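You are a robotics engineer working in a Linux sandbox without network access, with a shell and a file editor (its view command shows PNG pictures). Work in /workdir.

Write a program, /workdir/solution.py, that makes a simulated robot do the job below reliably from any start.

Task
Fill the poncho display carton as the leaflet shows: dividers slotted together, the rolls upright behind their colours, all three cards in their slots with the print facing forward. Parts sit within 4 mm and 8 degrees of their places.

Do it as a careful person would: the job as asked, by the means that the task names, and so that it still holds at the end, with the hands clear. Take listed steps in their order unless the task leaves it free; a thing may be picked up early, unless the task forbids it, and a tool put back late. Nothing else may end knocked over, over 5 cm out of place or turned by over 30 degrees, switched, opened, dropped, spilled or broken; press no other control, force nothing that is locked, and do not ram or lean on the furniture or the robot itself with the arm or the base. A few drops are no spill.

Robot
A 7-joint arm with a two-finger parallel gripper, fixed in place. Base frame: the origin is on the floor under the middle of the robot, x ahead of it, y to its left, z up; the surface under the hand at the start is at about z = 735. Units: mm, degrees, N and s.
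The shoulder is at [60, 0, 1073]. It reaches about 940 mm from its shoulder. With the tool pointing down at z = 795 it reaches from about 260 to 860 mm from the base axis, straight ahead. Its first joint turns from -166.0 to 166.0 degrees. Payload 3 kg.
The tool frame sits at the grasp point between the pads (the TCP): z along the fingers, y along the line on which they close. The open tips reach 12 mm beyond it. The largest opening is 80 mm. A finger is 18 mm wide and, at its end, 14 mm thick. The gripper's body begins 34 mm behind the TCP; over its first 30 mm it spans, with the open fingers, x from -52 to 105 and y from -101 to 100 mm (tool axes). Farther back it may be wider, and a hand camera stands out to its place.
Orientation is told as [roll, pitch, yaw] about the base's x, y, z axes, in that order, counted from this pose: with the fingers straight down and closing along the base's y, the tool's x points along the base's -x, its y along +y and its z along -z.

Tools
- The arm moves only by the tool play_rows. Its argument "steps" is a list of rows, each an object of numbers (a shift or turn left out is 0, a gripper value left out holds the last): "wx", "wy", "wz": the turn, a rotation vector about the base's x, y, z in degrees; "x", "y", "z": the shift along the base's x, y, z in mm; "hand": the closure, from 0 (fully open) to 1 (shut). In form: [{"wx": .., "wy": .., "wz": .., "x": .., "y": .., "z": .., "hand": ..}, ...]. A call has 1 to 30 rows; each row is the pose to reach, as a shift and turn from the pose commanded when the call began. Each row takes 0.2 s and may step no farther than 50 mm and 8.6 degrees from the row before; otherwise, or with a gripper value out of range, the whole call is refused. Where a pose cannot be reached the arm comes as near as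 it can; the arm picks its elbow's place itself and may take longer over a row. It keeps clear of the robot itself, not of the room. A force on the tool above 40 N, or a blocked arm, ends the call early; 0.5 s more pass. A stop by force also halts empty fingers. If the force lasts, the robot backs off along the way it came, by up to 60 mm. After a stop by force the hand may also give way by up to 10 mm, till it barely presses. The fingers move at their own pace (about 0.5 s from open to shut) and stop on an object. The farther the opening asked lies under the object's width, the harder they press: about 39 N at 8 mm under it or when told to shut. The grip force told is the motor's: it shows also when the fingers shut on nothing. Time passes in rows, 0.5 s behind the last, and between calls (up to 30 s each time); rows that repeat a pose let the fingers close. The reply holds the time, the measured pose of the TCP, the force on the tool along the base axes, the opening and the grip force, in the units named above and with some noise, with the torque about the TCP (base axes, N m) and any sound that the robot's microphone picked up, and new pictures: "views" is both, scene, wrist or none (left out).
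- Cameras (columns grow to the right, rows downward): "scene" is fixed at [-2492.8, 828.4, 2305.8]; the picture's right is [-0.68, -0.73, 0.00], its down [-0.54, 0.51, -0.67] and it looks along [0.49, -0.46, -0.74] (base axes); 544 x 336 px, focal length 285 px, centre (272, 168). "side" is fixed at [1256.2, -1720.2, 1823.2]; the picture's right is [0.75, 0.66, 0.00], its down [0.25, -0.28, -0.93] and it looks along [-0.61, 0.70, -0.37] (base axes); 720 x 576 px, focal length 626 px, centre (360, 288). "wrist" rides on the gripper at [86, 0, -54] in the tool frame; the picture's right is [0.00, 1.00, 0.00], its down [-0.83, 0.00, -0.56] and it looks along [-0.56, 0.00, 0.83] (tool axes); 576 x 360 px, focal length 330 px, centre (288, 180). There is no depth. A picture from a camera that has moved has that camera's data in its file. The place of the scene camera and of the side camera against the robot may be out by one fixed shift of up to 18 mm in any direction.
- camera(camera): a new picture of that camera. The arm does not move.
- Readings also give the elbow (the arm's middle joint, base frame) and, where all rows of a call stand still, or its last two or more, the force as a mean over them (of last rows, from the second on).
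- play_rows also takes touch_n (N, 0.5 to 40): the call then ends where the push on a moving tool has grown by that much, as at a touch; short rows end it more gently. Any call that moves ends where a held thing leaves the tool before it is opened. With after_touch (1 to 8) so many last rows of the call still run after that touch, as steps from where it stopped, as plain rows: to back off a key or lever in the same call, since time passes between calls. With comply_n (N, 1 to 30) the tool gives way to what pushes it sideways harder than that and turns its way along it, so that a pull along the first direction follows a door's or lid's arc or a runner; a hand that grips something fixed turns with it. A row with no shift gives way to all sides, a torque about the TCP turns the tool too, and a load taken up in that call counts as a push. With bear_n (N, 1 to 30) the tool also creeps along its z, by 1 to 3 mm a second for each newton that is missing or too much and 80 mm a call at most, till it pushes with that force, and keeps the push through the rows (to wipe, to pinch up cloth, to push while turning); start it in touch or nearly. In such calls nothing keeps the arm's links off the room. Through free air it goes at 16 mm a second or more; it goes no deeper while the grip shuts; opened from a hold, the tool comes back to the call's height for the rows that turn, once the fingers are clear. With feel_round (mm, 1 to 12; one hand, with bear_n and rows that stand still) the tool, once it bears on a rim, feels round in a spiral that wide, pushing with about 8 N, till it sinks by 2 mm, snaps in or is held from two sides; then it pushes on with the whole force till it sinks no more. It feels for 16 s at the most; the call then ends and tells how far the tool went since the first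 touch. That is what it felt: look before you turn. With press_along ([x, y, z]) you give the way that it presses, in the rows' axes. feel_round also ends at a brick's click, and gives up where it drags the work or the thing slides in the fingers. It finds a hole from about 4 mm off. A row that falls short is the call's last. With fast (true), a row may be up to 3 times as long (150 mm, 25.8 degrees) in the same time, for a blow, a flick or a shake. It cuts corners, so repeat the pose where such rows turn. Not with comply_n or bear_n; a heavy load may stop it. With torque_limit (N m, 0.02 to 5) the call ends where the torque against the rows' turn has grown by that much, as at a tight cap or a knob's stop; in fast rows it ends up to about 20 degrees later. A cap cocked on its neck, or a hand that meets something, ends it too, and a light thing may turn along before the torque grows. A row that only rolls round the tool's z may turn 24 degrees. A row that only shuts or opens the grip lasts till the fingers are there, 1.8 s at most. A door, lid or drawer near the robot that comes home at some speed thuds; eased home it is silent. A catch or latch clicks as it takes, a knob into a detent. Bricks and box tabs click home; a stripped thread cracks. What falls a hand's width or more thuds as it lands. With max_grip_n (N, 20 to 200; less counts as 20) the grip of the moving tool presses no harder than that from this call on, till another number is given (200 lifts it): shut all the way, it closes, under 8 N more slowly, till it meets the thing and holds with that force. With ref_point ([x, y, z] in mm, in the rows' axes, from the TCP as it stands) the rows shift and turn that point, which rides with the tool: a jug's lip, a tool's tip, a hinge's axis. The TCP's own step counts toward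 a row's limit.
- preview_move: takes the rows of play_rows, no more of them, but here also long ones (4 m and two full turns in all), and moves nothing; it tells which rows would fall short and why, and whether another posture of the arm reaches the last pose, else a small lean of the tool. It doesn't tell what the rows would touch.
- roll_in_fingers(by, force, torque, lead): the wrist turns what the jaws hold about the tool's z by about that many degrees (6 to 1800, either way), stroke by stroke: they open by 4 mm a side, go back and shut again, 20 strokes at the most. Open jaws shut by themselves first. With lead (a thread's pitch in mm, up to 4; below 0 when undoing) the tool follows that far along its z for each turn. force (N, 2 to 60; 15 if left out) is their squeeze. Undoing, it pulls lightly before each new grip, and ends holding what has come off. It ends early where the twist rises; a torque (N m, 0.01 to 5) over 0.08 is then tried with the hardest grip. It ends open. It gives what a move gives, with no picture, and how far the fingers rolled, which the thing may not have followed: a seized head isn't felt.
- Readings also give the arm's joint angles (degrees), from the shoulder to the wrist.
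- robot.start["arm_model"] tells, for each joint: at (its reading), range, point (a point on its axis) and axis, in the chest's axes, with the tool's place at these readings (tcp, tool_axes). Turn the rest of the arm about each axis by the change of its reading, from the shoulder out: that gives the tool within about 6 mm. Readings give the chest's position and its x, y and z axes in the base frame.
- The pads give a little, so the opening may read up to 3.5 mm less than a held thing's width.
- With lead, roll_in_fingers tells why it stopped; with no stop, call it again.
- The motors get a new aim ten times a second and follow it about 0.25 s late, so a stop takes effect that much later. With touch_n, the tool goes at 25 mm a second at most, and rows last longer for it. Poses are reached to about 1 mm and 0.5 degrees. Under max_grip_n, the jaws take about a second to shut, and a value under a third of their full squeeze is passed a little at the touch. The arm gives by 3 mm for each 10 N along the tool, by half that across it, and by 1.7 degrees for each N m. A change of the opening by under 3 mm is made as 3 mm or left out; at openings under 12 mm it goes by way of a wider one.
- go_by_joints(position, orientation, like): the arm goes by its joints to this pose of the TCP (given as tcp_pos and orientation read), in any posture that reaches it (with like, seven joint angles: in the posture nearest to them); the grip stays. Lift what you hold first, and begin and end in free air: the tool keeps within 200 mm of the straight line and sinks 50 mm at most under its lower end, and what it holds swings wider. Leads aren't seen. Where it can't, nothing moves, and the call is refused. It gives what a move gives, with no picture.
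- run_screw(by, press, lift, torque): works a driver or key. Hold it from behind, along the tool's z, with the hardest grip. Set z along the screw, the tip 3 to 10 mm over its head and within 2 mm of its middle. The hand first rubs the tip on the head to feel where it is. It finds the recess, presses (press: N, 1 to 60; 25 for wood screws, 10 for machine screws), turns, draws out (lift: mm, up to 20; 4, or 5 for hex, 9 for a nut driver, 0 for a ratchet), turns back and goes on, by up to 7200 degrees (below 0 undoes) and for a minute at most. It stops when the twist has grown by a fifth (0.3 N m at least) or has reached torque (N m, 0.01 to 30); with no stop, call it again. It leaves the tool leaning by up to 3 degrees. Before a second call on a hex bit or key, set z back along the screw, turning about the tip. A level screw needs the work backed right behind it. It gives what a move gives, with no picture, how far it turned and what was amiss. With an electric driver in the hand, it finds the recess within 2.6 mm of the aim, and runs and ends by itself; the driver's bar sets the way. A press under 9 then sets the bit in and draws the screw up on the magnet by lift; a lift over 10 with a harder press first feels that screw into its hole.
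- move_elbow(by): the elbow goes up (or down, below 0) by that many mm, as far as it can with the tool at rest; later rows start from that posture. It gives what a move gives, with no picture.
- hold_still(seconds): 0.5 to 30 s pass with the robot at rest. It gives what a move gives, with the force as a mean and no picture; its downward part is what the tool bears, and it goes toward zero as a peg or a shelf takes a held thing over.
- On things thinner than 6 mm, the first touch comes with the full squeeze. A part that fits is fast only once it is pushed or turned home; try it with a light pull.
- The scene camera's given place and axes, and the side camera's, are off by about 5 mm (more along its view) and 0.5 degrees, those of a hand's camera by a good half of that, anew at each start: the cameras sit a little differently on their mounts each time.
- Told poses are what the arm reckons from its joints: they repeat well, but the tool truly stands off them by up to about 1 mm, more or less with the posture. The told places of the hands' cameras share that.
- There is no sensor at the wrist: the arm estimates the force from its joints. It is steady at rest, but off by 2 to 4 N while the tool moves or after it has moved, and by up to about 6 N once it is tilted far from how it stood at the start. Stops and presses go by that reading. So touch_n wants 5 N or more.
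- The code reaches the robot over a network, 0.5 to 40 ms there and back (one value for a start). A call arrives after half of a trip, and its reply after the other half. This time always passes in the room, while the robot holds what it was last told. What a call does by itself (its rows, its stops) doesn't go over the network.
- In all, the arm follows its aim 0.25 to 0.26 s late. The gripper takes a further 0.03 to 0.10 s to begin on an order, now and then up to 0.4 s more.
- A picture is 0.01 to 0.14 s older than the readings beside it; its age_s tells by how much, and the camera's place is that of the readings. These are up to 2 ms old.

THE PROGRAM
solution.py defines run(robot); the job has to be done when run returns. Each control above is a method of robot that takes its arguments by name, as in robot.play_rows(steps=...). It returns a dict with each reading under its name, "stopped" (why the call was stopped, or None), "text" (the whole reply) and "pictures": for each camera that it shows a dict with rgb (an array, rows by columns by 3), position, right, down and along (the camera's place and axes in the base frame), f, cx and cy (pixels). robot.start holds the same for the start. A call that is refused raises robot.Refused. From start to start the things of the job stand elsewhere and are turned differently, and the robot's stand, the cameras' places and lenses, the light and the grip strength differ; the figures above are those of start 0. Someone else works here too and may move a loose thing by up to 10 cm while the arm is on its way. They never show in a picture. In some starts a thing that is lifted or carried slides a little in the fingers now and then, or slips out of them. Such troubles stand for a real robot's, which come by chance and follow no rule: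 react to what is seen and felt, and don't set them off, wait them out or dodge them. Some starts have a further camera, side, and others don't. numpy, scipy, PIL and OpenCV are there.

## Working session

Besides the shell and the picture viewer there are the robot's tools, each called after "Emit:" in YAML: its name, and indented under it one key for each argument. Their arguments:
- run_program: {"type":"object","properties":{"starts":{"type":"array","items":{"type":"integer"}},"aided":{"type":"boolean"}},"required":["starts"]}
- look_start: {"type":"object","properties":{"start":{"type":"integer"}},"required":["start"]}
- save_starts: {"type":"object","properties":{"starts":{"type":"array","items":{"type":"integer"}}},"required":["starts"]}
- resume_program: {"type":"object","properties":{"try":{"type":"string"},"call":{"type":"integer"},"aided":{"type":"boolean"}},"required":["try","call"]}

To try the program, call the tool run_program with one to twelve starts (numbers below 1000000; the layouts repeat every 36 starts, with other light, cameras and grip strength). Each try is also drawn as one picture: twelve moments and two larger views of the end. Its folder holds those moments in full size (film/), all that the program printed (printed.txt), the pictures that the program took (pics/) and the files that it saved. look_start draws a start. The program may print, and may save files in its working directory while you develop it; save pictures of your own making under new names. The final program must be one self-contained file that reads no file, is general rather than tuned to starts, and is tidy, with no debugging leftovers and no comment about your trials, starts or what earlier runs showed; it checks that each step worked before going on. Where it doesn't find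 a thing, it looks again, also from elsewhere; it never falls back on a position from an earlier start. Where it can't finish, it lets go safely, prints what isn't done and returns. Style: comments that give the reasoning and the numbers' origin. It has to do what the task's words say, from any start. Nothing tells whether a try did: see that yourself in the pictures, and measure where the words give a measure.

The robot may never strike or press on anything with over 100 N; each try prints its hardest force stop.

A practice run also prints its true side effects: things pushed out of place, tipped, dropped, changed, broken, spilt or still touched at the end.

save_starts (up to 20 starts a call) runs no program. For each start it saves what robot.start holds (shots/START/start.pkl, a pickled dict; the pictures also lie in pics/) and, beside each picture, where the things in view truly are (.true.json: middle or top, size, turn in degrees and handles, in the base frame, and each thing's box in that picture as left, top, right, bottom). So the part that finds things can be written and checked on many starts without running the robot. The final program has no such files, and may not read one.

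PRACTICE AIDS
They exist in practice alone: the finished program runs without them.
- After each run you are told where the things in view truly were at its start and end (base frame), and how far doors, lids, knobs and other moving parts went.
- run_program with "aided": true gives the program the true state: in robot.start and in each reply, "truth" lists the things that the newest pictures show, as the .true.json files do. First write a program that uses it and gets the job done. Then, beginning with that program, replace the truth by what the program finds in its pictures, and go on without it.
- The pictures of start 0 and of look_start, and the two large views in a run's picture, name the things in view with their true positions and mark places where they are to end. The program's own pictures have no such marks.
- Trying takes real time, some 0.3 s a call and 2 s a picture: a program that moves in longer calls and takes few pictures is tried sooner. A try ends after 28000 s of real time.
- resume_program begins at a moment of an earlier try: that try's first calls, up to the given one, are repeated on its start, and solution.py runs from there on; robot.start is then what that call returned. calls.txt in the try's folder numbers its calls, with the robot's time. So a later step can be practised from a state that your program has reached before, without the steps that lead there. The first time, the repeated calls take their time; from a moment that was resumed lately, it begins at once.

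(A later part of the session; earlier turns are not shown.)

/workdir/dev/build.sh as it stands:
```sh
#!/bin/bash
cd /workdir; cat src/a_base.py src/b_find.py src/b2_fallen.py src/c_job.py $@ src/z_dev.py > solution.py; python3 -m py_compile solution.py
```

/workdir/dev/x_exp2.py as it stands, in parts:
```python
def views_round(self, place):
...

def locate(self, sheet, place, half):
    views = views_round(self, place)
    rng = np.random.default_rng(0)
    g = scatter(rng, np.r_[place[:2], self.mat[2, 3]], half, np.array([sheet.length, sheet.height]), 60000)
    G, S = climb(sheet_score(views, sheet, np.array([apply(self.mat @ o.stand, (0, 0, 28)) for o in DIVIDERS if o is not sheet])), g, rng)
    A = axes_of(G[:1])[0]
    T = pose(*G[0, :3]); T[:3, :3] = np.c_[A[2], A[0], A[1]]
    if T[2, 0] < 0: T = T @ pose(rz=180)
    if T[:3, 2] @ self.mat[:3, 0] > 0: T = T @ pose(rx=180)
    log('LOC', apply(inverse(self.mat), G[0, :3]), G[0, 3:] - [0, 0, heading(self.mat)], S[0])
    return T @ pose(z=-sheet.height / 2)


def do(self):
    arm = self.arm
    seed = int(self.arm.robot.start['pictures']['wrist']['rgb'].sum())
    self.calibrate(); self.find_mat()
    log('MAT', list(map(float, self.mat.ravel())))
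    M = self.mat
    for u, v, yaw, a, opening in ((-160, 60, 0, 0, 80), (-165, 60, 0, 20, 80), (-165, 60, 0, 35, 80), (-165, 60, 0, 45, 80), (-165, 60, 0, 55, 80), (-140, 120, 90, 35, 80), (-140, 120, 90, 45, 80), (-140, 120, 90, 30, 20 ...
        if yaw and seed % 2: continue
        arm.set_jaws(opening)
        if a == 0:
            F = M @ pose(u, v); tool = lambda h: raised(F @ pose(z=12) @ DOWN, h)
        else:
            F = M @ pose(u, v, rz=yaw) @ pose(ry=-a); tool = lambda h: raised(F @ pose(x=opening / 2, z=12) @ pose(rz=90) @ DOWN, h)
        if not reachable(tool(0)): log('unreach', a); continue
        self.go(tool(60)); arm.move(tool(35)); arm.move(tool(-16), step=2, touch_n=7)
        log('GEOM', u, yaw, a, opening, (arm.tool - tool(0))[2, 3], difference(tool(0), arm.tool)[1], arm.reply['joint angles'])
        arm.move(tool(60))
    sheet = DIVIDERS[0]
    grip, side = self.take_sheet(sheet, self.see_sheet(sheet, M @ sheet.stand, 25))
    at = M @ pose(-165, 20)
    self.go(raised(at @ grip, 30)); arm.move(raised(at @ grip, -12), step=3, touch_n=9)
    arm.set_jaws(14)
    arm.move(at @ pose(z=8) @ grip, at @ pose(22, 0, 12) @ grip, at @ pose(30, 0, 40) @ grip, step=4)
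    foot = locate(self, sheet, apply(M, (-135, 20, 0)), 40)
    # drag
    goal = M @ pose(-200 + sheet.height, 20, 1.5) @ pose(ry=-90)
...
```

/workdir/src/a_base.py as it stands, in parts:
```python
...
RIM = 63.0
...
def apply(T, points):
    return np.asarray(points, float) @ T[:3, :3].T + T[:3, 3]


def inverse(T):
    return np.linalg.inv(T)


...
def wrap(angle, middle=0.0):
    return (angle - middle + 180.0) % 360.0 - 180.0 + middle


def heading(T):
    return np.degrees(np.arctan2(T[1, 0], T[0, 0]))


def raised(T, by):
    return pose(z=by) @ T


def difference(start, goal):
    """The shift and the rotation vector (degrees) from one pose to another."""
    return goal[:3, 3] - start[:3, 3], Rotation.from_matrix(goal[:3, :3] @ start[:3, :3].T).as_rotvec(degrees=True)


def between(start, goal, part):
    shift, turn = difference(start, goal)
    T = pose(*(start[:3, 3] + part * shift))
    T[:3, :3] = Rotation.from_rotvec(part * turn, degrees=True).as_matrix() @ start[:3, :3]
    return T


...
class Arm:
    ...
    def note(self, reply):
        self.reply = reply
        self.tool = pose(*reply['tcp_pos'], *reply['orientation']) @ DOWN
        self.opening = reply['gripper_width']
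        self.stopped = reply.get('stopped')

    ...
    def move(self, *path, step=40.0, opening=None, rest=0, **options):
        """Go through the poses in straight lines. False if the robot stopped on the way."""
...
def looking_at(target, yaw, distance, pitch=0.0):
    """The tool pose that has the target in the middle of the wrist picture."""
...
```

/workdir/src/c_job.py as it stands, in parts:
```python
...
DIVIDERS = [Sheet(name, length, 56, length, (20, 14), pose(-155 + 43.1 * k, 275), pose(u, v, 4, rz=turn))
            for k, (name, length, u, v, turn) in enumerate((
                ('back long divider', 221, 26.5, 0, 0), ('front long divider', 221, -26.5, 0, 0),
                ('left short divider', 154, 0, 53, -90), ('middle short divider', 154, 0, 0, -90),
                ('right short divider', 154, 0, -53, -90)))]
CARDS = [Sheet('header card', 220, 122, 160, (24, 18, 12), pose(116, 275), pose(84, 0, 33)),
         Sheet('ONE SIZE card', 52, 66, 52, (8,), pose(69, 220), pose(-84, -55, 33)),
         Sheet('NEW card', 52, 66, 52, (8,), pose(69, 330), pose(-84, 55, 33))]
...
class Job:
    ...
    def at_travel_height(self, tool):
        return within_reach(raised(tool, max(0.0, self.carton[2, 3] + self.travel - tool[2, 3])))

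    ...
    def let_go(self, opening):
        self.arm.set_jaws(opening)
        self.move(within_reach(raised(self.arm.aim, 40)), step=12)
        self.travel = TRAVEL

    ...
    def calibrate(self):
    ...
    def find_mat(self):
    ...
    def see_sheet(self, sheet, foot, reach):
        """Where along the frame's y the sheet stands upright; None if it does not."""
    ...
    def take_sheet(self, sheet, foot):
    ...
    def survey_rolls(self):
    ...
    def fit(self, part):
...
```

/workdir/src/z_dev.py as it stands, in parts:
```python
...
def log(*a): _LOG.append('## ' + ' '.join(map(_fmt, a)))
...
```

View /tmp/m.png

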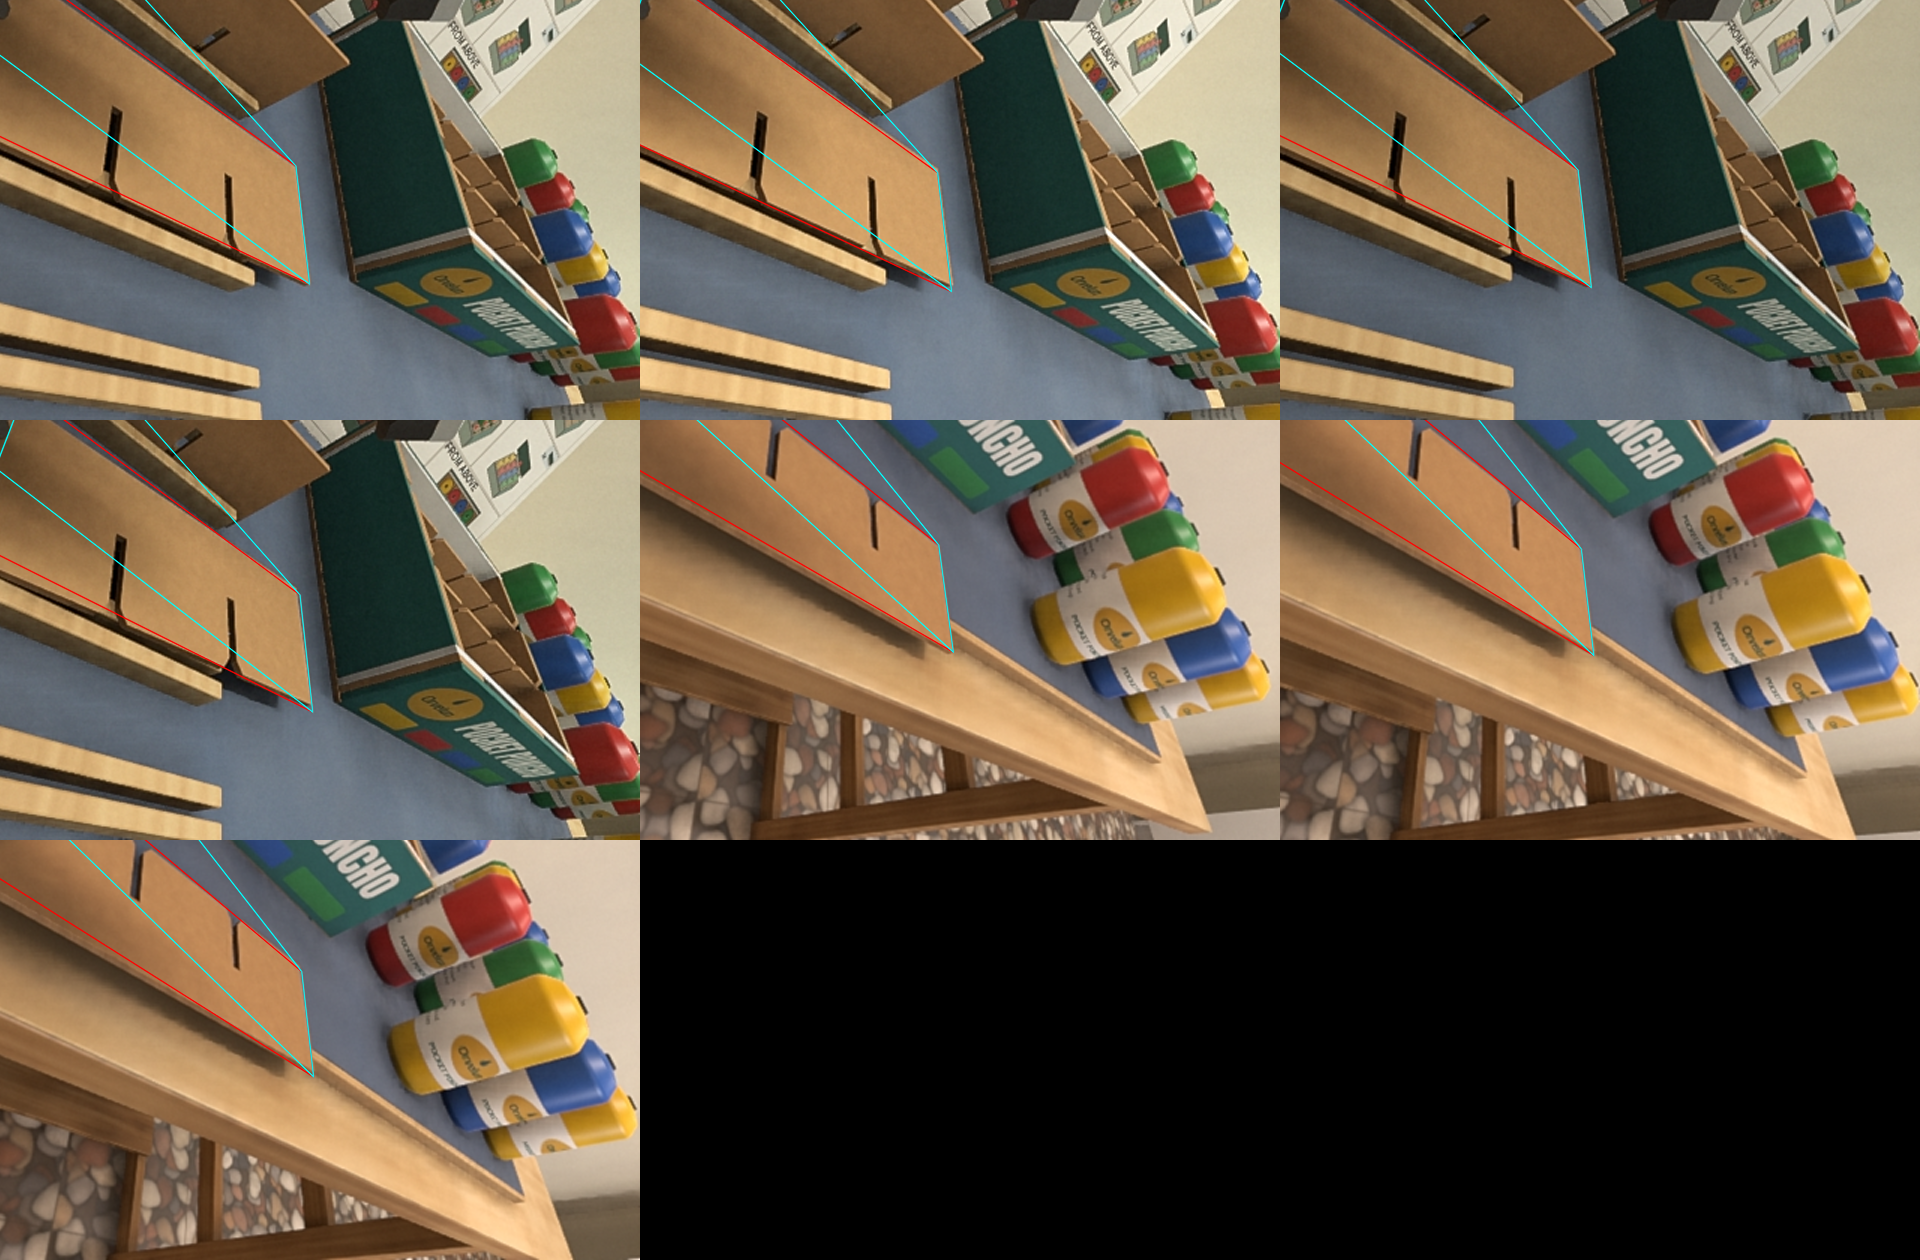

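```bash
cd /workdir; cat > dev/x_drop.py <<'E'


def drop(self, t, target_yaw):
    """Emulate a slip t seconds after the lift, on the real path."""
    arm = self.arm
    start = arm.aim
    high = self.at_travel_height(start)
    goal = looking_at(apply(self.carton, (0, 0, RIM)), heading(self.carton) + target_yaw, 300)
    if t < 2.3:
        a, b, f = start, raised(start, np.interp(t, (0.7, 1.3, 1.8), (-26, -24, 0))), 1.0
    elif t < 3.7:
        a, b, f = start, high, min(1.0, (t - 2.3) / 1.0)
    else:
        self.move(high); a, b, f = high, goal, (t - 3.7) / 1.8
    shift, turn = difference(a, b)
    n = int(max(np.linalg.norm(shift) / 40, np.linalg.norm(turn) / 7)) + 1
    rows = []
    for i in range(1, int(f * n) + 3):
        T = between(a, b, min(1, i / n))
        rows.append(dict(zip(('x', 'y', 'z', 'wx', 'wy', 'wz'), np.concatenate(difference(arm.aim, T)).tolist())))
        if i > f * n + 1: rows[-1]['hand'] = 1 - (arm.held_width + 10) / 80
    arm.held_width = None
    arm.note(arm.robot.play_rows(steps=rows)); arm.aim = T
    log('DROP', t, apply(inverse(self.mat), between(a, b, f)[:3, 3]))
    return between(a, b, f)[:3, 3]
E
python3 - <<'E'
s=open('dev/x_exp2.py').read()
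s=s[:s.index('def locate(')]
s+='''def do(self):
    rng = np.random.default_rng(int(self.arm.robot.start['pictures']['wrist']['rgb'].sum()))
    self.calibrate(); self.find_mat(); self.survey_rolls()
    log('MAT', list(map(float, self.mat.ravel())))
    k = rng.integers(5)
    for part in DIVIDERS[:k]:
        self.fit(part); self.done.append(part.name)
    for sheet in (DIVIDERS[k], CARDS[0], CARDS[1 + rng.integers(2)]):
        foot = self.see_sheet(sheet, self.mat @ sheet.stand, 25)
        if foot is None: continue
        grip, side = self.take_sheet(sheet, foot)
        log('DROPPING', sheet.name)
        place = drop(self, rng.uniform(0.7, 5), wrap(side + heading(sheet.seat), 45))
        self.let_go(22)
        u, v, _ = apply(inverse(self.mat), place)
        views_round(self, apply(self.mat, (np.clip(u, -80, 40), v, 20)))
Job.do = do
'''
open('dev/x_exp4.py','w').write(s)
E
dev/build.sh dev/x_drop.py dev/x_exp4.py
```

```text
(no output)
```

Emit:
run_program:
  starts: [110,111,112,113,114,115,116,117,118,119]
  aided: true

```text
start 110: the program ran to its end; ended at 135 s after 85 calls; force stops 0; side effects: none; picture: runs/019_start110/film.png
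truly, at the start (base frame, mm): long divider middle [131.0, 590.0, 774.0], turned -45.0 degrees; long divider middle [161.0, 621.0, 774.0], turned -45.0 degrees; short divider middle [192.0, 651.0, 774.0], turned -45.0 degrees; short divider middle [222.0, 682.0, 774.0], turned -45.0 degrees; short divider middle [252.0, 712.0, 774.0], turned -45.0 degrees; yellow poncho roll middle [584.0, 154.0, 796.0], turned -36.0 degrees; yellow poncho roll middle [642.0, 328.0, 796.0], turned -51.0 degrees; yellow poncho roll middle [468.0, 270.0, 796.0], turned -70.0 degrees; red poncho roll middle [642.0, 212.0, 796.0], turned -35.0 degrees; red poncho roll middle [700.0, 386.0, 796.0], turned -50.0 degrees; red poncho roll middle [526.0, 328.0, 796.0], turned -69.0 degrees; blue poncho roll middle [700.0, 270.0, 796.0], turned -34.0 degrees; blue poncho roll middle [526.0, 212.0, 796.0], turned -53.0 degrees; blue poncho roll middle [584.0, 386.0, 796.0], turned -68.0 degrees; green poncho roll middle [745.0, 327.0, 796.0], turned -38.0 degrees; green poncho roll middle [584.0, 270.0, 796.0], turned -52.0 degrees
truly, at the end (base frame, mm): long divider middle [455.0, 523.0, 778.0], turned -45.0 degrees; long divider middle [470.0, 467.0, 798.0], turned -15.0 degrees; short divider middle [192.0, 651.0, 774.0], turned -45.0 degrees; short divider middle [222.0, 682.0, 774.0], turned -45.0 degrees; short divider middle [252.0, 712.0, 774.0], turned -45.0 degrees; yellow poncho roll middle [584.0, 154.0, 796.0], turned -36.0 degrees; yellow poncho roll middle [642.0, 328.0, 796.0], turned -51.0 degrees; yellow poncho roll middle [468.0, 270.0, 796.0], turned -70.0 degrees; red poncho roll middle [642.0, 212.0, 796.0], turned -35.0 degrees; red poncho roll middle [700.0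, 386.0, 796.0], turned -50.0 degrees; red poncho roll middle [526.0, 328.0, 796.0], turned -69.0 degrees; blue poncho roll middle [700.0, 270.0, 796.0], turned -34.0 degrees; blue poncho roll middle [526.0, 212.0, 796.0], turned -53.0 degrees; blue poncho roll middle [584.0, 386.0, 796.0], turned -68.0 degrees; green poncho roll middle [745.0, 327.0, 796.0], turned -38.0 degrees; green poncho roll middle [584.0, 270.0, 796.0], turned -52.0 degrees
  raise Trouble(f'the {sheet.name} is not in its stand')
<run_path>.Trouble: the front long divider is not in its stand

start 111: the program ran to its end; ended at 100 s after 58 calls; force stops 0; side effects: none; picture: runs/019_start111/film.png
truly, at the start (base frame, mm): long divider middle [131.0, 590.0, 774.0], turned -45.0 degrees; long divider middle [161.0, 621.0, 774.0], turned -45.0 degrees; short divider middle [192.0, 651.0, 774.0], turned -45.0 degrees; short divider middle [222.0, 682.0, 774.0], turned -45.0 degrees; short divider middle [252.0, 712.0, 774.0], turned -45.0 degrees; yellow poncho roll middle [589.0, 163.0, 796.0], turned -40.0 degrees; yellow poncho roll middle [652.0, 321.0, 796.0], turned -15.0 degrees; yellow poncho roll middle [468.0, 270.0, 796.0], turned -70.0 degrees; red poncho roll middle [642.0, 212.0, 796.0], turned -35.0 degrees; red poncho roll middle [700.0, 386.0, 796.0], turned -50.0 degrees; red poncho roll middle [526.0, 328.0, 796.0], turned -69.0 degrees; blue poncho roll middle [700.0, 270.0, 796.0], turned -34.0 degrees; blue poncho roll middle [526.0, 212.0, 796.0], turned -53.0 degrees; blue poncho roll middle [576.0, 397.0, 796.0], turned 99.0 degrees; green poncho roll middle [758.0, 328.0, 796.0], turned -33.0 degrees; green poncho roll middle [584.0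, 270.0, 796.0], turned -52.0 degrees
truly, at the end (base frame, mm): long divider middle [228.0, 549.0, 783.0], turned -43.0 degrees; long divider middle [162.0, 622.0, 774.0], turned -45.0 degrees; short divider middle [192.0, 651.0, 774.0], turned -45.0 degrees; short divider middle [222.0, 682.0, 774.0], turned -45.0 degrees; short divider middle [252.0, 712.0, 774.0], turned -45.0 degrees; yellow poncho roll middle [589.0, 163.0, 796.0], turned -40.0 degrees; yellow poncho roll middle [652.0, 321.0, 796.0], turned -15.0 degrees; yellow poncho roll middle [468.0, 270.0, 796.0], turned -70.0 degrees; red poncho roll middle [642.0, 212.0, 796.0], turned -35.0 degrees; red poncho roll middle [700.0, 386.0, 796.0], turned -50.0 degrees; red poncho roll middle [526.0, 328.0, 796.0], turned -69.0 degrees; blue poncho roll middle [700.0, 270.0, 796.0], turned -34.0 degrees; blue poncho roll middle [526.0, 212.0, 796.0], turned -53.0 degrees; blue poncho roll middle [576.0, 397.0, 796.0], turned 99.0 degrees; green poncho roll middle [758.0, 328.0, 796.0], turned -33.0 degrees; green poncho roll middle [584.0, 270.0, 796.0], turned -52.0 degrees
 line 135, in check_hold
    raise Lost('it slipped out of the fingers')
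<run_path>.Lost: it slipped out of the fingers

start 112: the program ran to its end; ended at 313 s after 180 calls; force stops 0; side effects: poncho new is still touched; picture: runs/019_start112/film.png
truly, at the start (base frame, mm): long divider middle [166.0, 555.0, 774.0], turned -45.0 degrees; long divider middle [197.0, 585.0, 774.0], turned -45.0 degrees; short divider middle [227.0, 616.0, 774.0], turned -45.0 degrees; short divider middle [257.0, 646.0, 774.0], turned -45.0 degrees; short divider middle [288.0, 677.0, 774.0], turned -45.0 degrees; yellow poncho roll middle [619.0, 119.0, 796.0], turned -36.0 degrees; yellow poncho roll middle [677.0, 293.0, 796.0], turned -51.0 degrees; yellow poncho roll middle [503.0, 235.0, 796.0], turned -70.0 degrees; red poncho roll middle [693.0, 178.0, 796.0], turned -67.0 degrees; red poncho roll middle [729.0, 339.0, 796.0], turned 9.0 degrees; red poncho roll middle [561.0, 293.0, 796.0], turned -69.0 degrees; blue poncho roll middle [735.0, 235.0, 796.0], turned -34.0 degrees; blue poncho roll middle [561.0, 177.0, 796.0], turned -53.0 degrees; blue poncho roll middle [619.0, 351.0, 796.0], turned -68.0 degrees; green poncho roll middle [793.0, 293.0, 796.0], turned -33.0 degrees; green poncho roll middle [619.0, 235.0, 796.0], turned -52.0 degrees
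truly, at the end (base frame, mm): long divider middle [489.0, 486.0, 778.0], turned -45.0 degrees; long divider middle [451.0, 449.0, 778.0], turned -45.0 degrees; short divider middle [432.0, 505.0, 778.0], turned -135.0 degrees; short divider middle [470.0, 468.0, 778.0], turned -135.0 degrees; short divider middle [406.0, 469.0, 810.0], turned -111.0 degrees; yellow poncho roll middle [619.0, 119.0, 796.0], turned -36.0 degrees; yellow poncho roll middle [677.0, 293.0, 796.0], turned -51.0 degrees; yellow poncho roll middle [503.0, 235.0, 796.0], turned -70.0 degrees; red poncho roll middle [693.0, 178.0, 796.0], turned -67.0 degrees; red poncho roll middle [729.0, 339.0, 796.0], turned 9.0 degrees; red poncho roll middle [561.0, 293.0, 796.0], turned -69.0 degrees; blue poncho roll middle [735.0, 235.0, 796.0], turned -34.0 degrees; blue poncho roll middle [561.0, 177.0, 796.0], turned -53.0 degrees; blue poncho roll middle [619.0, 351.0, 796.0], turned -68.0 degrees; green poncho roll middle [793.0, 293.0, 796.0], turned -33.0 degrees; green poncho roll middle [619.0, 235.0, 796.0], turned -52.0 degrees
ake_sheet
    raise Trouble(f'the fingers missed the {sheet.name}')
<run_path>.Trouble: the fingers missed the NEW card

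start 113: the program ran to its end; ended at 294 s after 176 calls; force stops 0; side effects: none; picture: runs/019_start113/film.png
truly, at the start (base frame, mm): long divider middle [166.0, 555.0, 774.0], turned -45.0 degrees; long divider middle [197.0, 585.0, 774.0], turned -45.0 degrees; short divider middle [227.0, 616.0, 774.0], turned -45.0 degrees; short divider middle [257.0, 646.0, 774.0], turned -45.0 degrees; short divider middle [288.0, 677.0, 774.0], turned -45.0 degrees; yellow poncho roll middle [619.0, 119.0, 796.0], turned -36.0 degrees; yellow poncho roll middle [677.0, 293.0, 796.0], turned -51.0 degrees; yellow poncho roll middle [484.0, 244.0, 796.0], turned -151.0 degrees; red poncho roll middle [677.0, 177.0, 796.0], turned -35.0 degrees; red poncho roll middle [735.0, 351.0, 796.0], turned -50.0 degrees; red poncho roll middle [561.0, 293.0, 796.0], turned -69.0 degrees; blue poncho roll middle [735.0, 235.0, 796.0], turned -34.0 degrees; blue poncho roll middle [571.0, 182.0, 796.0], turned 123.0 degrees; blue poncho roll middle [619.0, 351.0, 796.0], turned -68.0 degrees; green poncho roll middle [793.0, 293.0, 796.0], turned -33.0 degrees; green poncho roll middle [619.0, 235.0, 796.0], turned -52.0 degrees
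truly, at the end (base frame, mm): long divider middle [489.0, 487.0, 778.0], turned -45.0 degrees; long divider middle [451.0, 449.0, 778.0], turned -45.0 degrees; short divider middle [433.0, 505.0, 778.0], turned -135.0 degrees; short divider middle [470.0, 469.0, 778.0], turned -135.0 degrees; short divider middle [306.0, 510.0, 747.0], turned -122.0 degrees; yellow poncho roll middle [619.0, 119.0, 796.0], turned -36.0 degrees; yellow poncho roll middle [677.0, 293.0, 796.0], turned -51.0 degrees; yellow poncho roll middle [484.0, 244.0, 796.0], turned -151.0 degrees; red poncho roll middle [677.0, 177.0, 796.0], turned -35.0 degrees; red poncho roll middle [735.0, 351.0, 796.0], turned -50.0 degrees; red poncho roll middle [561.0, 293.0, 796.0], turned -69.0 degrees; blue poncho roll middle [735.0, 235.0, 796.0], turned -34.0 degrees; blue poncho roll middle [571.0, 182.0, 796.0], turned 123.0 degrees; blue poncho roll middle [619.0, 351.0, 796.0], turned -68.0 degrees; green poncho roll middle [793.0, 293.0, 796.0], turned -33.0 degrees; green poncho roll middle [619.0, 235.0, 796.0], turned -52.0 degrees

start 114: the program ran to its end; ended at 226 s after 130 calls; force stops 0; side effects: none; picture: runs/019_start114/film.png
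truly, at the start (base frame, mm): long divider middle [60.0, 520.0, 774.0], turned -45.0 degrees; long divider middle [91.0, 550.0, 774.0], turned -45.0 degrees; short divider middle [121.0, 581.0, 774.0], turned -45.0 degrees; short divider middle [151.0, 611.0, 774.0], turned -45.0 degrees; short divider middle [182.0, 641.0, 774.0], turned -45.0 degrees; yellow poncho roll middle [513.0, 83.0, 796.0], turned -36.0 degrees; yellow poncho roll middle [571.0, 257.0, 796.0], turned -51.0 degrees; yellow poncho roll middle [386.0, 205.0, 796.0], turned -39.0 degrees; red poncho roll middle [571.0, 141.0, 796.0], turned -35.0 degrees; red poncho roll middle [629.0, 315.0, 796.0], turned -50.0 degrees; red poncho roll middle [455.0, 257.0, 796.0], turned -69.0 degrees; blue poncho roll middle [629.0, 199.0, 796.0], turned -34.0 degrees; blue poncho roll middle [455.0, 141.0, 796.0], turned -53.0 degrees; blue poncho roll middle [513.0, 315.0, 796.0], turned -68.0 degrees; green poncho roll middle [687.0, 257.0, 796.0], turned -33.0 degrees; green poncho roll middle [513.0, 199.0, 796.0], turned -52.0 degrees
truly, at the end (base frame, mm): long divider middle [385.0, 453.0, 778.0], turned -45.0 degrees; long divider middle [348.0, 415.0, 778.0], turned -45.0 degrees; short divider middle [120.0, 581.0, 774.0], turned -45.0 degrees; short divider middle [151.0, 611.0, 774.0], turned -45.0 degrees; short divider middle [182.0, 641.0, 774.0], turned -45.0 degrees; yellow poncho roll middle [513.0, 83.0, 796.0], turned -36.0 degrees; yellow poncho roll middle [571.0, 257.0, 796.0], turned -51.0 degrees; yellow poncho roll middle [386.0, 205.0, 796.0], turned -39.0 degrees; red poncho roll middle [571.0, 141.0, 796.0], turned -35.0 degrees; red poncho roll middle [629.0,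 315.0, 796.0], turned -50.0 degrees; red poncho roll middle [455.0, 257.0, 796.0], turned -69.0 degrees; blue poncho roll middle [629.0, 199.0, 796.0], turned -34.0 degrees; blue poncho roll middle [455.0, 141.0, 796.0], turned -53.0 degrees; blue poncho roll middle [513.0, 315.0, 796.0], turned -68.0 degrees; green poncho roll middle [687.0, 257.0, 796.0], turned -33.0 degrees; green poncho roll middle [513.0, 199.0, 796.0], turned -52.0 degrees

start 115: the program ran to its end; ended at 258 s after 148 calls; force stops 0; side effects: none; picture: runs/019_start115/film.png
truly, at the start (base frame, mm): long divider middle [202.0, 590.0, 774.0], turned -45.0 degrees; long divider middle [232.0, 621.0, 774.0], turned -45.0 degrees; short divider middle [262.0, 651.0, 774.0], turned -45.0 degrees; short divider middle [293.0, 682.0, 774.0], turned -45.0 degrees; short divider middle [323.0, 712.0, 774.0], turned -45.0 degrees; yellow poncho roll middle [655.0, 154.0, 796.0], turned -36.0 degrees; yellow poncho roll middle [713.0, 328.0, 796.0], turned -51.0 degrees; yellow poncho roll middle [539.0, 270.0, 796.0], turned -70.0 degrees; red poncho roll middle [713.0, 212.0, 796.0], turned -35.0 degrees; red poncho roll middle [761.0, 376.0, 796.0], turned 27.0 degrees; red poncho roll middle [597.0, 328.0, 796.0], turned -69.0 degrees; blue poncho roll middle [775.0, 259.0, 796.0], turned -117.0 degrees; blue poncho roll middle [605.0, 219.0, 796.0], turned 37.0 degrees; blue poncho roll middle [655.0, 386.0, 796.0], turned -68.0 degrees; green poncho roll middle [840.0, 338.0, 796.0], turned -71.0 degrees; green poncho roll middle [655.0, 270.0, 796.0], turned -52.0 degrees
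truly, at the end (base frame, mm): long divider middle [524.0, 523.0, 778.0], turned -45.0 degrees; long divider middle [487.0, 486.0, 778.0], turned -45.0 degrees; short divider middle [398.0, 529.0, 811.0], turned -94.0 degrees; short divider middle [292.0, 681.0, 774.0], turned -45.0 degrees; short divider middle [322.0, 711.0, 774.0], turned -45.0 degrees; yellow poncho roll middle [655.0, 154.0, 796.0], turned -36.0 degrees; yellow poncho roll middle [713.0, 328.0, 796.0], turned -51.0 degrees; yellow poncho roll middle [539.0, 270.0, 796.0], turned -70.0 degrees; red poncho roll middle [713.0, 212.0, 796.0], turned -35.0 degrees; red poncho roll middle [761.0, 376.0, 796.0], turned 26.0 degrees; red poncho roll middle [597.0, 328.0, 796.0], turned -69.0 degrees; blue poncho roll middle [775.0, 259.0, 796.0], turned -117.0 degrees; blue poncho roll middle [605.0, 219.0, 796.0], turned 37.0 degrees; blue poncho roll middle [655.0, 386.0, 796.0], turned -68.0 degrees; green poncho roll middle [840.0, 338.0, 796.0], turned -71.0 degrees; green poncho roll middle [655.0, 270.0, 796.0], turned -52.0 degrees

start 116: the program ran to its end; ended at 267 s after 156 calls; force stops 0; side effects: poncho header is still touched; picture: runs/019_start116/film.png
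truly, at the start (base frame, mm): long divider middle [166.0, 555.0, 774.0], turned -45.0 degrees; long divider middle [197.0, 585.0, 774.0], turned -45.0 degrees; short divider middle [227.0, 616.0, 774.0], turned -45.0 degrees; short divider middle [257.0, 646.0, 774.0], turned -45.0 degrees; short divider middle [288.0, 677.0, 774.0], turned -45.0 degrees; yellow poncho roll middle [619.0, 98.0, 796.0], turned -157.0 degrees; yellow poncho roll middle [677.0, 293.0, 796.0], turned -51.0 degrees; yellow poncho roll middle [488.0, 226.0, 796.0], turned 64.0 degrees; red poncho roll middle [677.0, 177.0, 796.0], turned -35.0 degrees; red poncho roll middle [735.0, 351.0, 796.0], turned -50.0 degrees; red poncho roll middle [561.0, 293.0, 796.0], turned -69.0 degrees; blue poncho roll middle [735.0, 235.0, 796.0], turned -34.0 degrees; blue poncho roll middle [573.0, 177.0, 796.0], turned -35.0 degrees; blue poncho roll middle [619.0, 351.0, 796.0], turned -68.0 degrees; green poncho roll middle [793.0, 293.0, 796.0], turned -33.0 degrees; green poncho roll middle [619.0, 235.0, 796.0], turned -52.0 degrees
truly, at the end (base frame, mm): long divider middle [489.0, 485.0, 778.0], turned -45.0 degrees; long divider middle [452.0, 448.0, 778.0], turned -45.0 degrees; short divider middle [433.0, 504.0, 778.0], turned -135.0 degrees; short divider middle [256.0, 647.0, 774.0], turned -45.0 degrees; short divider middle [288.0, 677.0, 774.0], turned -45.0 degrees; yellow poncho roll middle [619.0, 98.0, 796.0], turned -157.0 degrees; yellow poncho roll middle [677.0, 293.0, 796.0], turned -51.0 degrees; yellow poncho roll middle [488.0, 226.0, 796.0], turned 64.0 degrees; red poncho roll middle [677.0, 177.0, 796.0], turned -35.0 degrees; red poncho roll middle [735.0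, 351.0, 796.0], turned -50.0 degrees; red poncho roll middle [561.0, 293.0, 796.0], turned -69.0 degrees; blue poncho roll middle [735.0, 235.0, 796.0], turned -34.0 degrees; blue poncho roll middle [573.0, 177.0, 796.0], turned -35.0 degrees; blue poncho roll middle [619.0, 351.0, 796.0], turned -68.0 degrees; green poncho roll middle [793.0, 293.0, 796.0], turned -33.0 degrees; green poncho roll middle [619.0, 235.0, 796.0], turned -52.0 degrees
n the tool changed by as much as was asked; the commanded pose now lies on the row's line, as far along as the tool got

start 117: the program ran to its end; ended at 176 s after 102 calls; force stops 0; side effects: none; picture: runs/019_start117/film.png
truly, at the start (base frame, mm): long divider middle [202.0, 590.0, 774.0], turned -45.0 degrees; long divider middle [232.0, 621.0, 774.0], turned -45.0 degrees; short divider middle [262.0, 651.0, 774.0], turned -45.0 degrees; short divider middle [293.0, 682.0, 774.0], turned -45.0 degrees; short divider middle [323.0, 712.0, 774.0], turned -45.0 degrees; yellow poncho roll middle [652.0, 143.0, 796.0], turned 14.0 degrees; yellow poncho roll middle [713.0, 328.0, 796.0], turned -51.0 degrees; yellow poncho roll middle [539.0, 270.0, 796.0], turned -70.0 degrees; red poncho roll middle [713.0, 212.0, 796.0], turned -35.0 degrees; red poncho roll middle [771.0, 386.0, 796.0], turned -50.0 degrees; red poncho roll middle [597.0, 328.0, 796.0], turned -69.0 degrees; blue poncho roll middle [771.0, 270.0, 796.0], turned -34.0 degrees; blue poncho roll middle [597.0, 212.0, 796.0], turned -53.0 degrees; blue poncho roll middle [655.0, 386.0, 796.0], turned -68.0 degrees; green poncho roll middle [829.0, 328.0, 796.0], turned -33.0 degrees; green poncho roll middle [655.0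, 270.0, 796.0], turned -52.0 degrees
truly, at the end (base frame, mm): long divider middle [525.0, 524.0, 778.0], turned -45.0 degrees; long divider middle [213.0, 600.0, 759.0], turned -45.0 degrees; short divider middle [262.0, 651.0, 774.0], turned -45.0 degrees; short divider middle [293.0, 682.0, 774.0], turned -45.0 degrees; short divider middle [323.0, 712.0, 774.0], turned -45.0 degrees; yellow poncho roll middle [652.0, 143.0, 796.0], turned 14.0 degrees; yellow poncho roll middle [713.0, 328.0, 796.0], turned -51.0 degrees; yellow poncho roll middle [539.0, 270.0, 796.0], turned -70.0 degrees; red poncho roll middle [713.0, 212.0, 796.0], turned -35.0 degrees; red poncho roll middle [771.0, 386.0, 796.0], turned -50.0 degrees; red poncho roll middle [597.0, 328.0, 796.0], turned -69.0 degrees; blue poncho roll middle [771.0, 270.0, 796.0], turned -34.0 degrees; blue poncho roll middle [597.0, 212.0, 796.0], turned -53.0 degrees; blue poncho roll middle [655.0, 386.0, 796.0], turned -68.0 degrees; green poncho roll middle [829.0, 328.0, 796.0], turned -33.0 degrees; green poncho roll middle [655.0, 270.0, 796.0], turned -52.0 degrees

start 118: the program ran to its end; ended at 273 s after 157 calls; force stops 0; side effects: poncho header is still touched; picture: runs/019_start118/film.png
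truly, at the start (base frame, mm): long divider middle [202.0, 590.0, 774.0], turned -45.0 degrees; long divider middle [232.0, 621.0, 774.0], turned -45.0 degrees; short divider middle [262.0, 651.0, 774.0], turned -45.0 degrees; short divider middle [293.0, 682.0, 774.0], turned -45.0 degrees; short divider middle [323.0, 712.0, 774.0], turned -45.0 degrees; yellow poncho roll middle [655.0, 154.0, 796.0], turned -36.0 degrees; yellow poncho roll middle [713.0, 328.0, 796.0], turned -51.0 degrees; yellow poncho roll middle [539.0, 270.0, 796.0], turned -70.0 degrees; red poncho roll middle [713.0, 212.0, 796.0], turned -35.0 degrees; red poncho roll middle [771.0, 386.0, 796.0], turned -50.0 degrees; red poncho roll middle [597.0, 328.0, 796.0], turned -69.0 degrees; blue poncho roll middle [760.0, 278.0, 796.0], turned -64.0 degrees; blue poncho roll middle [597.0, 212.0, 796.0], turned -53.0 degrees; blue poncho roll middle [655.0, 386.0, 796.0], turned -68.0 degrees; green poncho roll middle [829.0, 328.0, 796.0], turned -33.0 degrees; green poncho roll middle [655.0, 270.0, 796.0], turned -52.0 degrees
truly, at the end (base frame, mm): long divider middle [526.0, 524.0, 778.0], turned -45.0 degrees; long divider middle [489.0, 487.0, 778.0], turned -45.0 degrees; short divider middle [273.0, 662.0, 759.0], turned -45.0 degrees; short divider middle [324.0, 712.0, 774.0], turned -45.0 degrees; yellow poncho roll middle [655.0, 154.0, 796.0], turned -36.0 degrees; yellow poncho roll middle [713.0, 328.0, 796.0], turned -51.0 degrees; yellow poncho roll middle [539.0, 270.0, 796.0], turned -70.0 degrees; red poncho roll middle [713.0, 212.0, 796.0], turned -35.0 degrees; red poncho roll middle [771.0, 386.0, 796.0], turned -50.0 degrees; red poncho roll middle [597.0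, 328.0, 796.0], turned -69.0 degrees; blue poncho roll middle [760.0, 278.0, 796.0], turned -64.0 degrees; blue poncho roll middle [597.0, 212.0, 796.0], turned -53.0 degrees; blue poncho roll middle [655.0, 386.0, 796.0], turned -68.0 degrees; green poncho roll middle [829.0, 328.0, 796.0], turned -33.0 degrees; green poncho roll middle [655.0, 270.0, 796.0], turned -52.0 degrees; green poncho roll middle [713.0, 444.0, 796.0], turned -67.0 degrees
n the tool changed by as much as was asked; the commanded pose now lies on the row's line, as far along as the tool got

start 119: the program ran to its end; ended at 273 s after 158 calls; force stops 0; side effects: poncho header is still touched; picture: runs/019_start119/film.png
truly, at the start (base frame, mm): long divider middle [166.0, 555.0, 774.0], turned -45.0 degrees; long divider middle [197.0, 585.0, 774.0], turned -45.0 degrees; short divider middle [227.0, 616.0, 774.0], turned -45.0 degrees; short divider middle [257.0, 646.0, 774.0], turned -45.0 degrees; short divider middle [288.0, 677.0, 774.0], turned -45.0 degrees; yellow poncho roll middle [619.0, 119.0, 796.0], turned -36.0 degrees; yellow poncho roll middle [677.0, 293.0, 796.0], turned -51.0 degrees; yellow poncho roll middle [503.0, 235.0, 796.0], turned -70.0 degrees; red poncho roll middle [677.0, 177.0, 796.0], turned -35.0 degrees; red poncho roll middle [735.0, 351.0, 796.0], turned -50.0 degrees; red poncho roll middle [561.0, 293.0, 796.0], turned -69.0 degrees; blue poncho roll middle [735.0, 235.0, 796.0], turned -34.0 degrees; blue poncho roll middle [561.0, 177.0, 796.0], turned -53.0 degrees; blue poncho roll middle [619.0, 351.0, 796.0], turned -68.0 degrees; green poncho roll middle [776.0, 292.0, 796.0], turned 28.0 degrees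; green poncho roll middle [619.0, 235.0, 796.0], turned -52.0 degrees
truly, at the end (base frame, mm): long divider middle [490.0, 488.0, 778.0], turned -45.0 degrees; long divider middle [452.0, 450.0, 778.0], turned -45.0 degrees; short divider middle [434.0, 507.0, 778.0], turned -135.0 degrees; short divider middle [355.0, 540.0, 798.0], turned -88.0 degrees; short divider middle [289.0, 678.0, 774.0], turned -45.0 degrees; yellow poncho roll middle [619.0, 119.0, 796.0], turned -36.0 degrees; yellow poncho roll middle [677.0, 293.0, 796.0], turned -51.0 degrees; yellow poncho roll middle [504.0, 235.0, 796.0], turned -70.0 degrees; red poncho roll middle [677.0, 177.0, 796.0], turned -35.0 degrees; red poncho roll middle [735.0, 351.0, 796.0], turned -50.0 degrees; red poncho roll middle [562.0, 293.0, 796.0], turned -69.0 degrees; blue poncho roll middle [735.0, 235.0, 796.0], turned -34.0 degrees; blue poncho roll middle [561.0, 177.0, 796.0], turned -53.0 degrees; blue poncho roll middle [620.0, 351.0, 796.0], turned -68.0 degrees; green poncho roll middle [776.0, 292.0, 796.0], turned 28.0 degrees; green poncho roll middle [619.0, 235.0, 796.0], turned -52.0 degrees
n the tool changed by as much as was asked; the commanded pose now lies on the row's line, as far along as the tool got
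```

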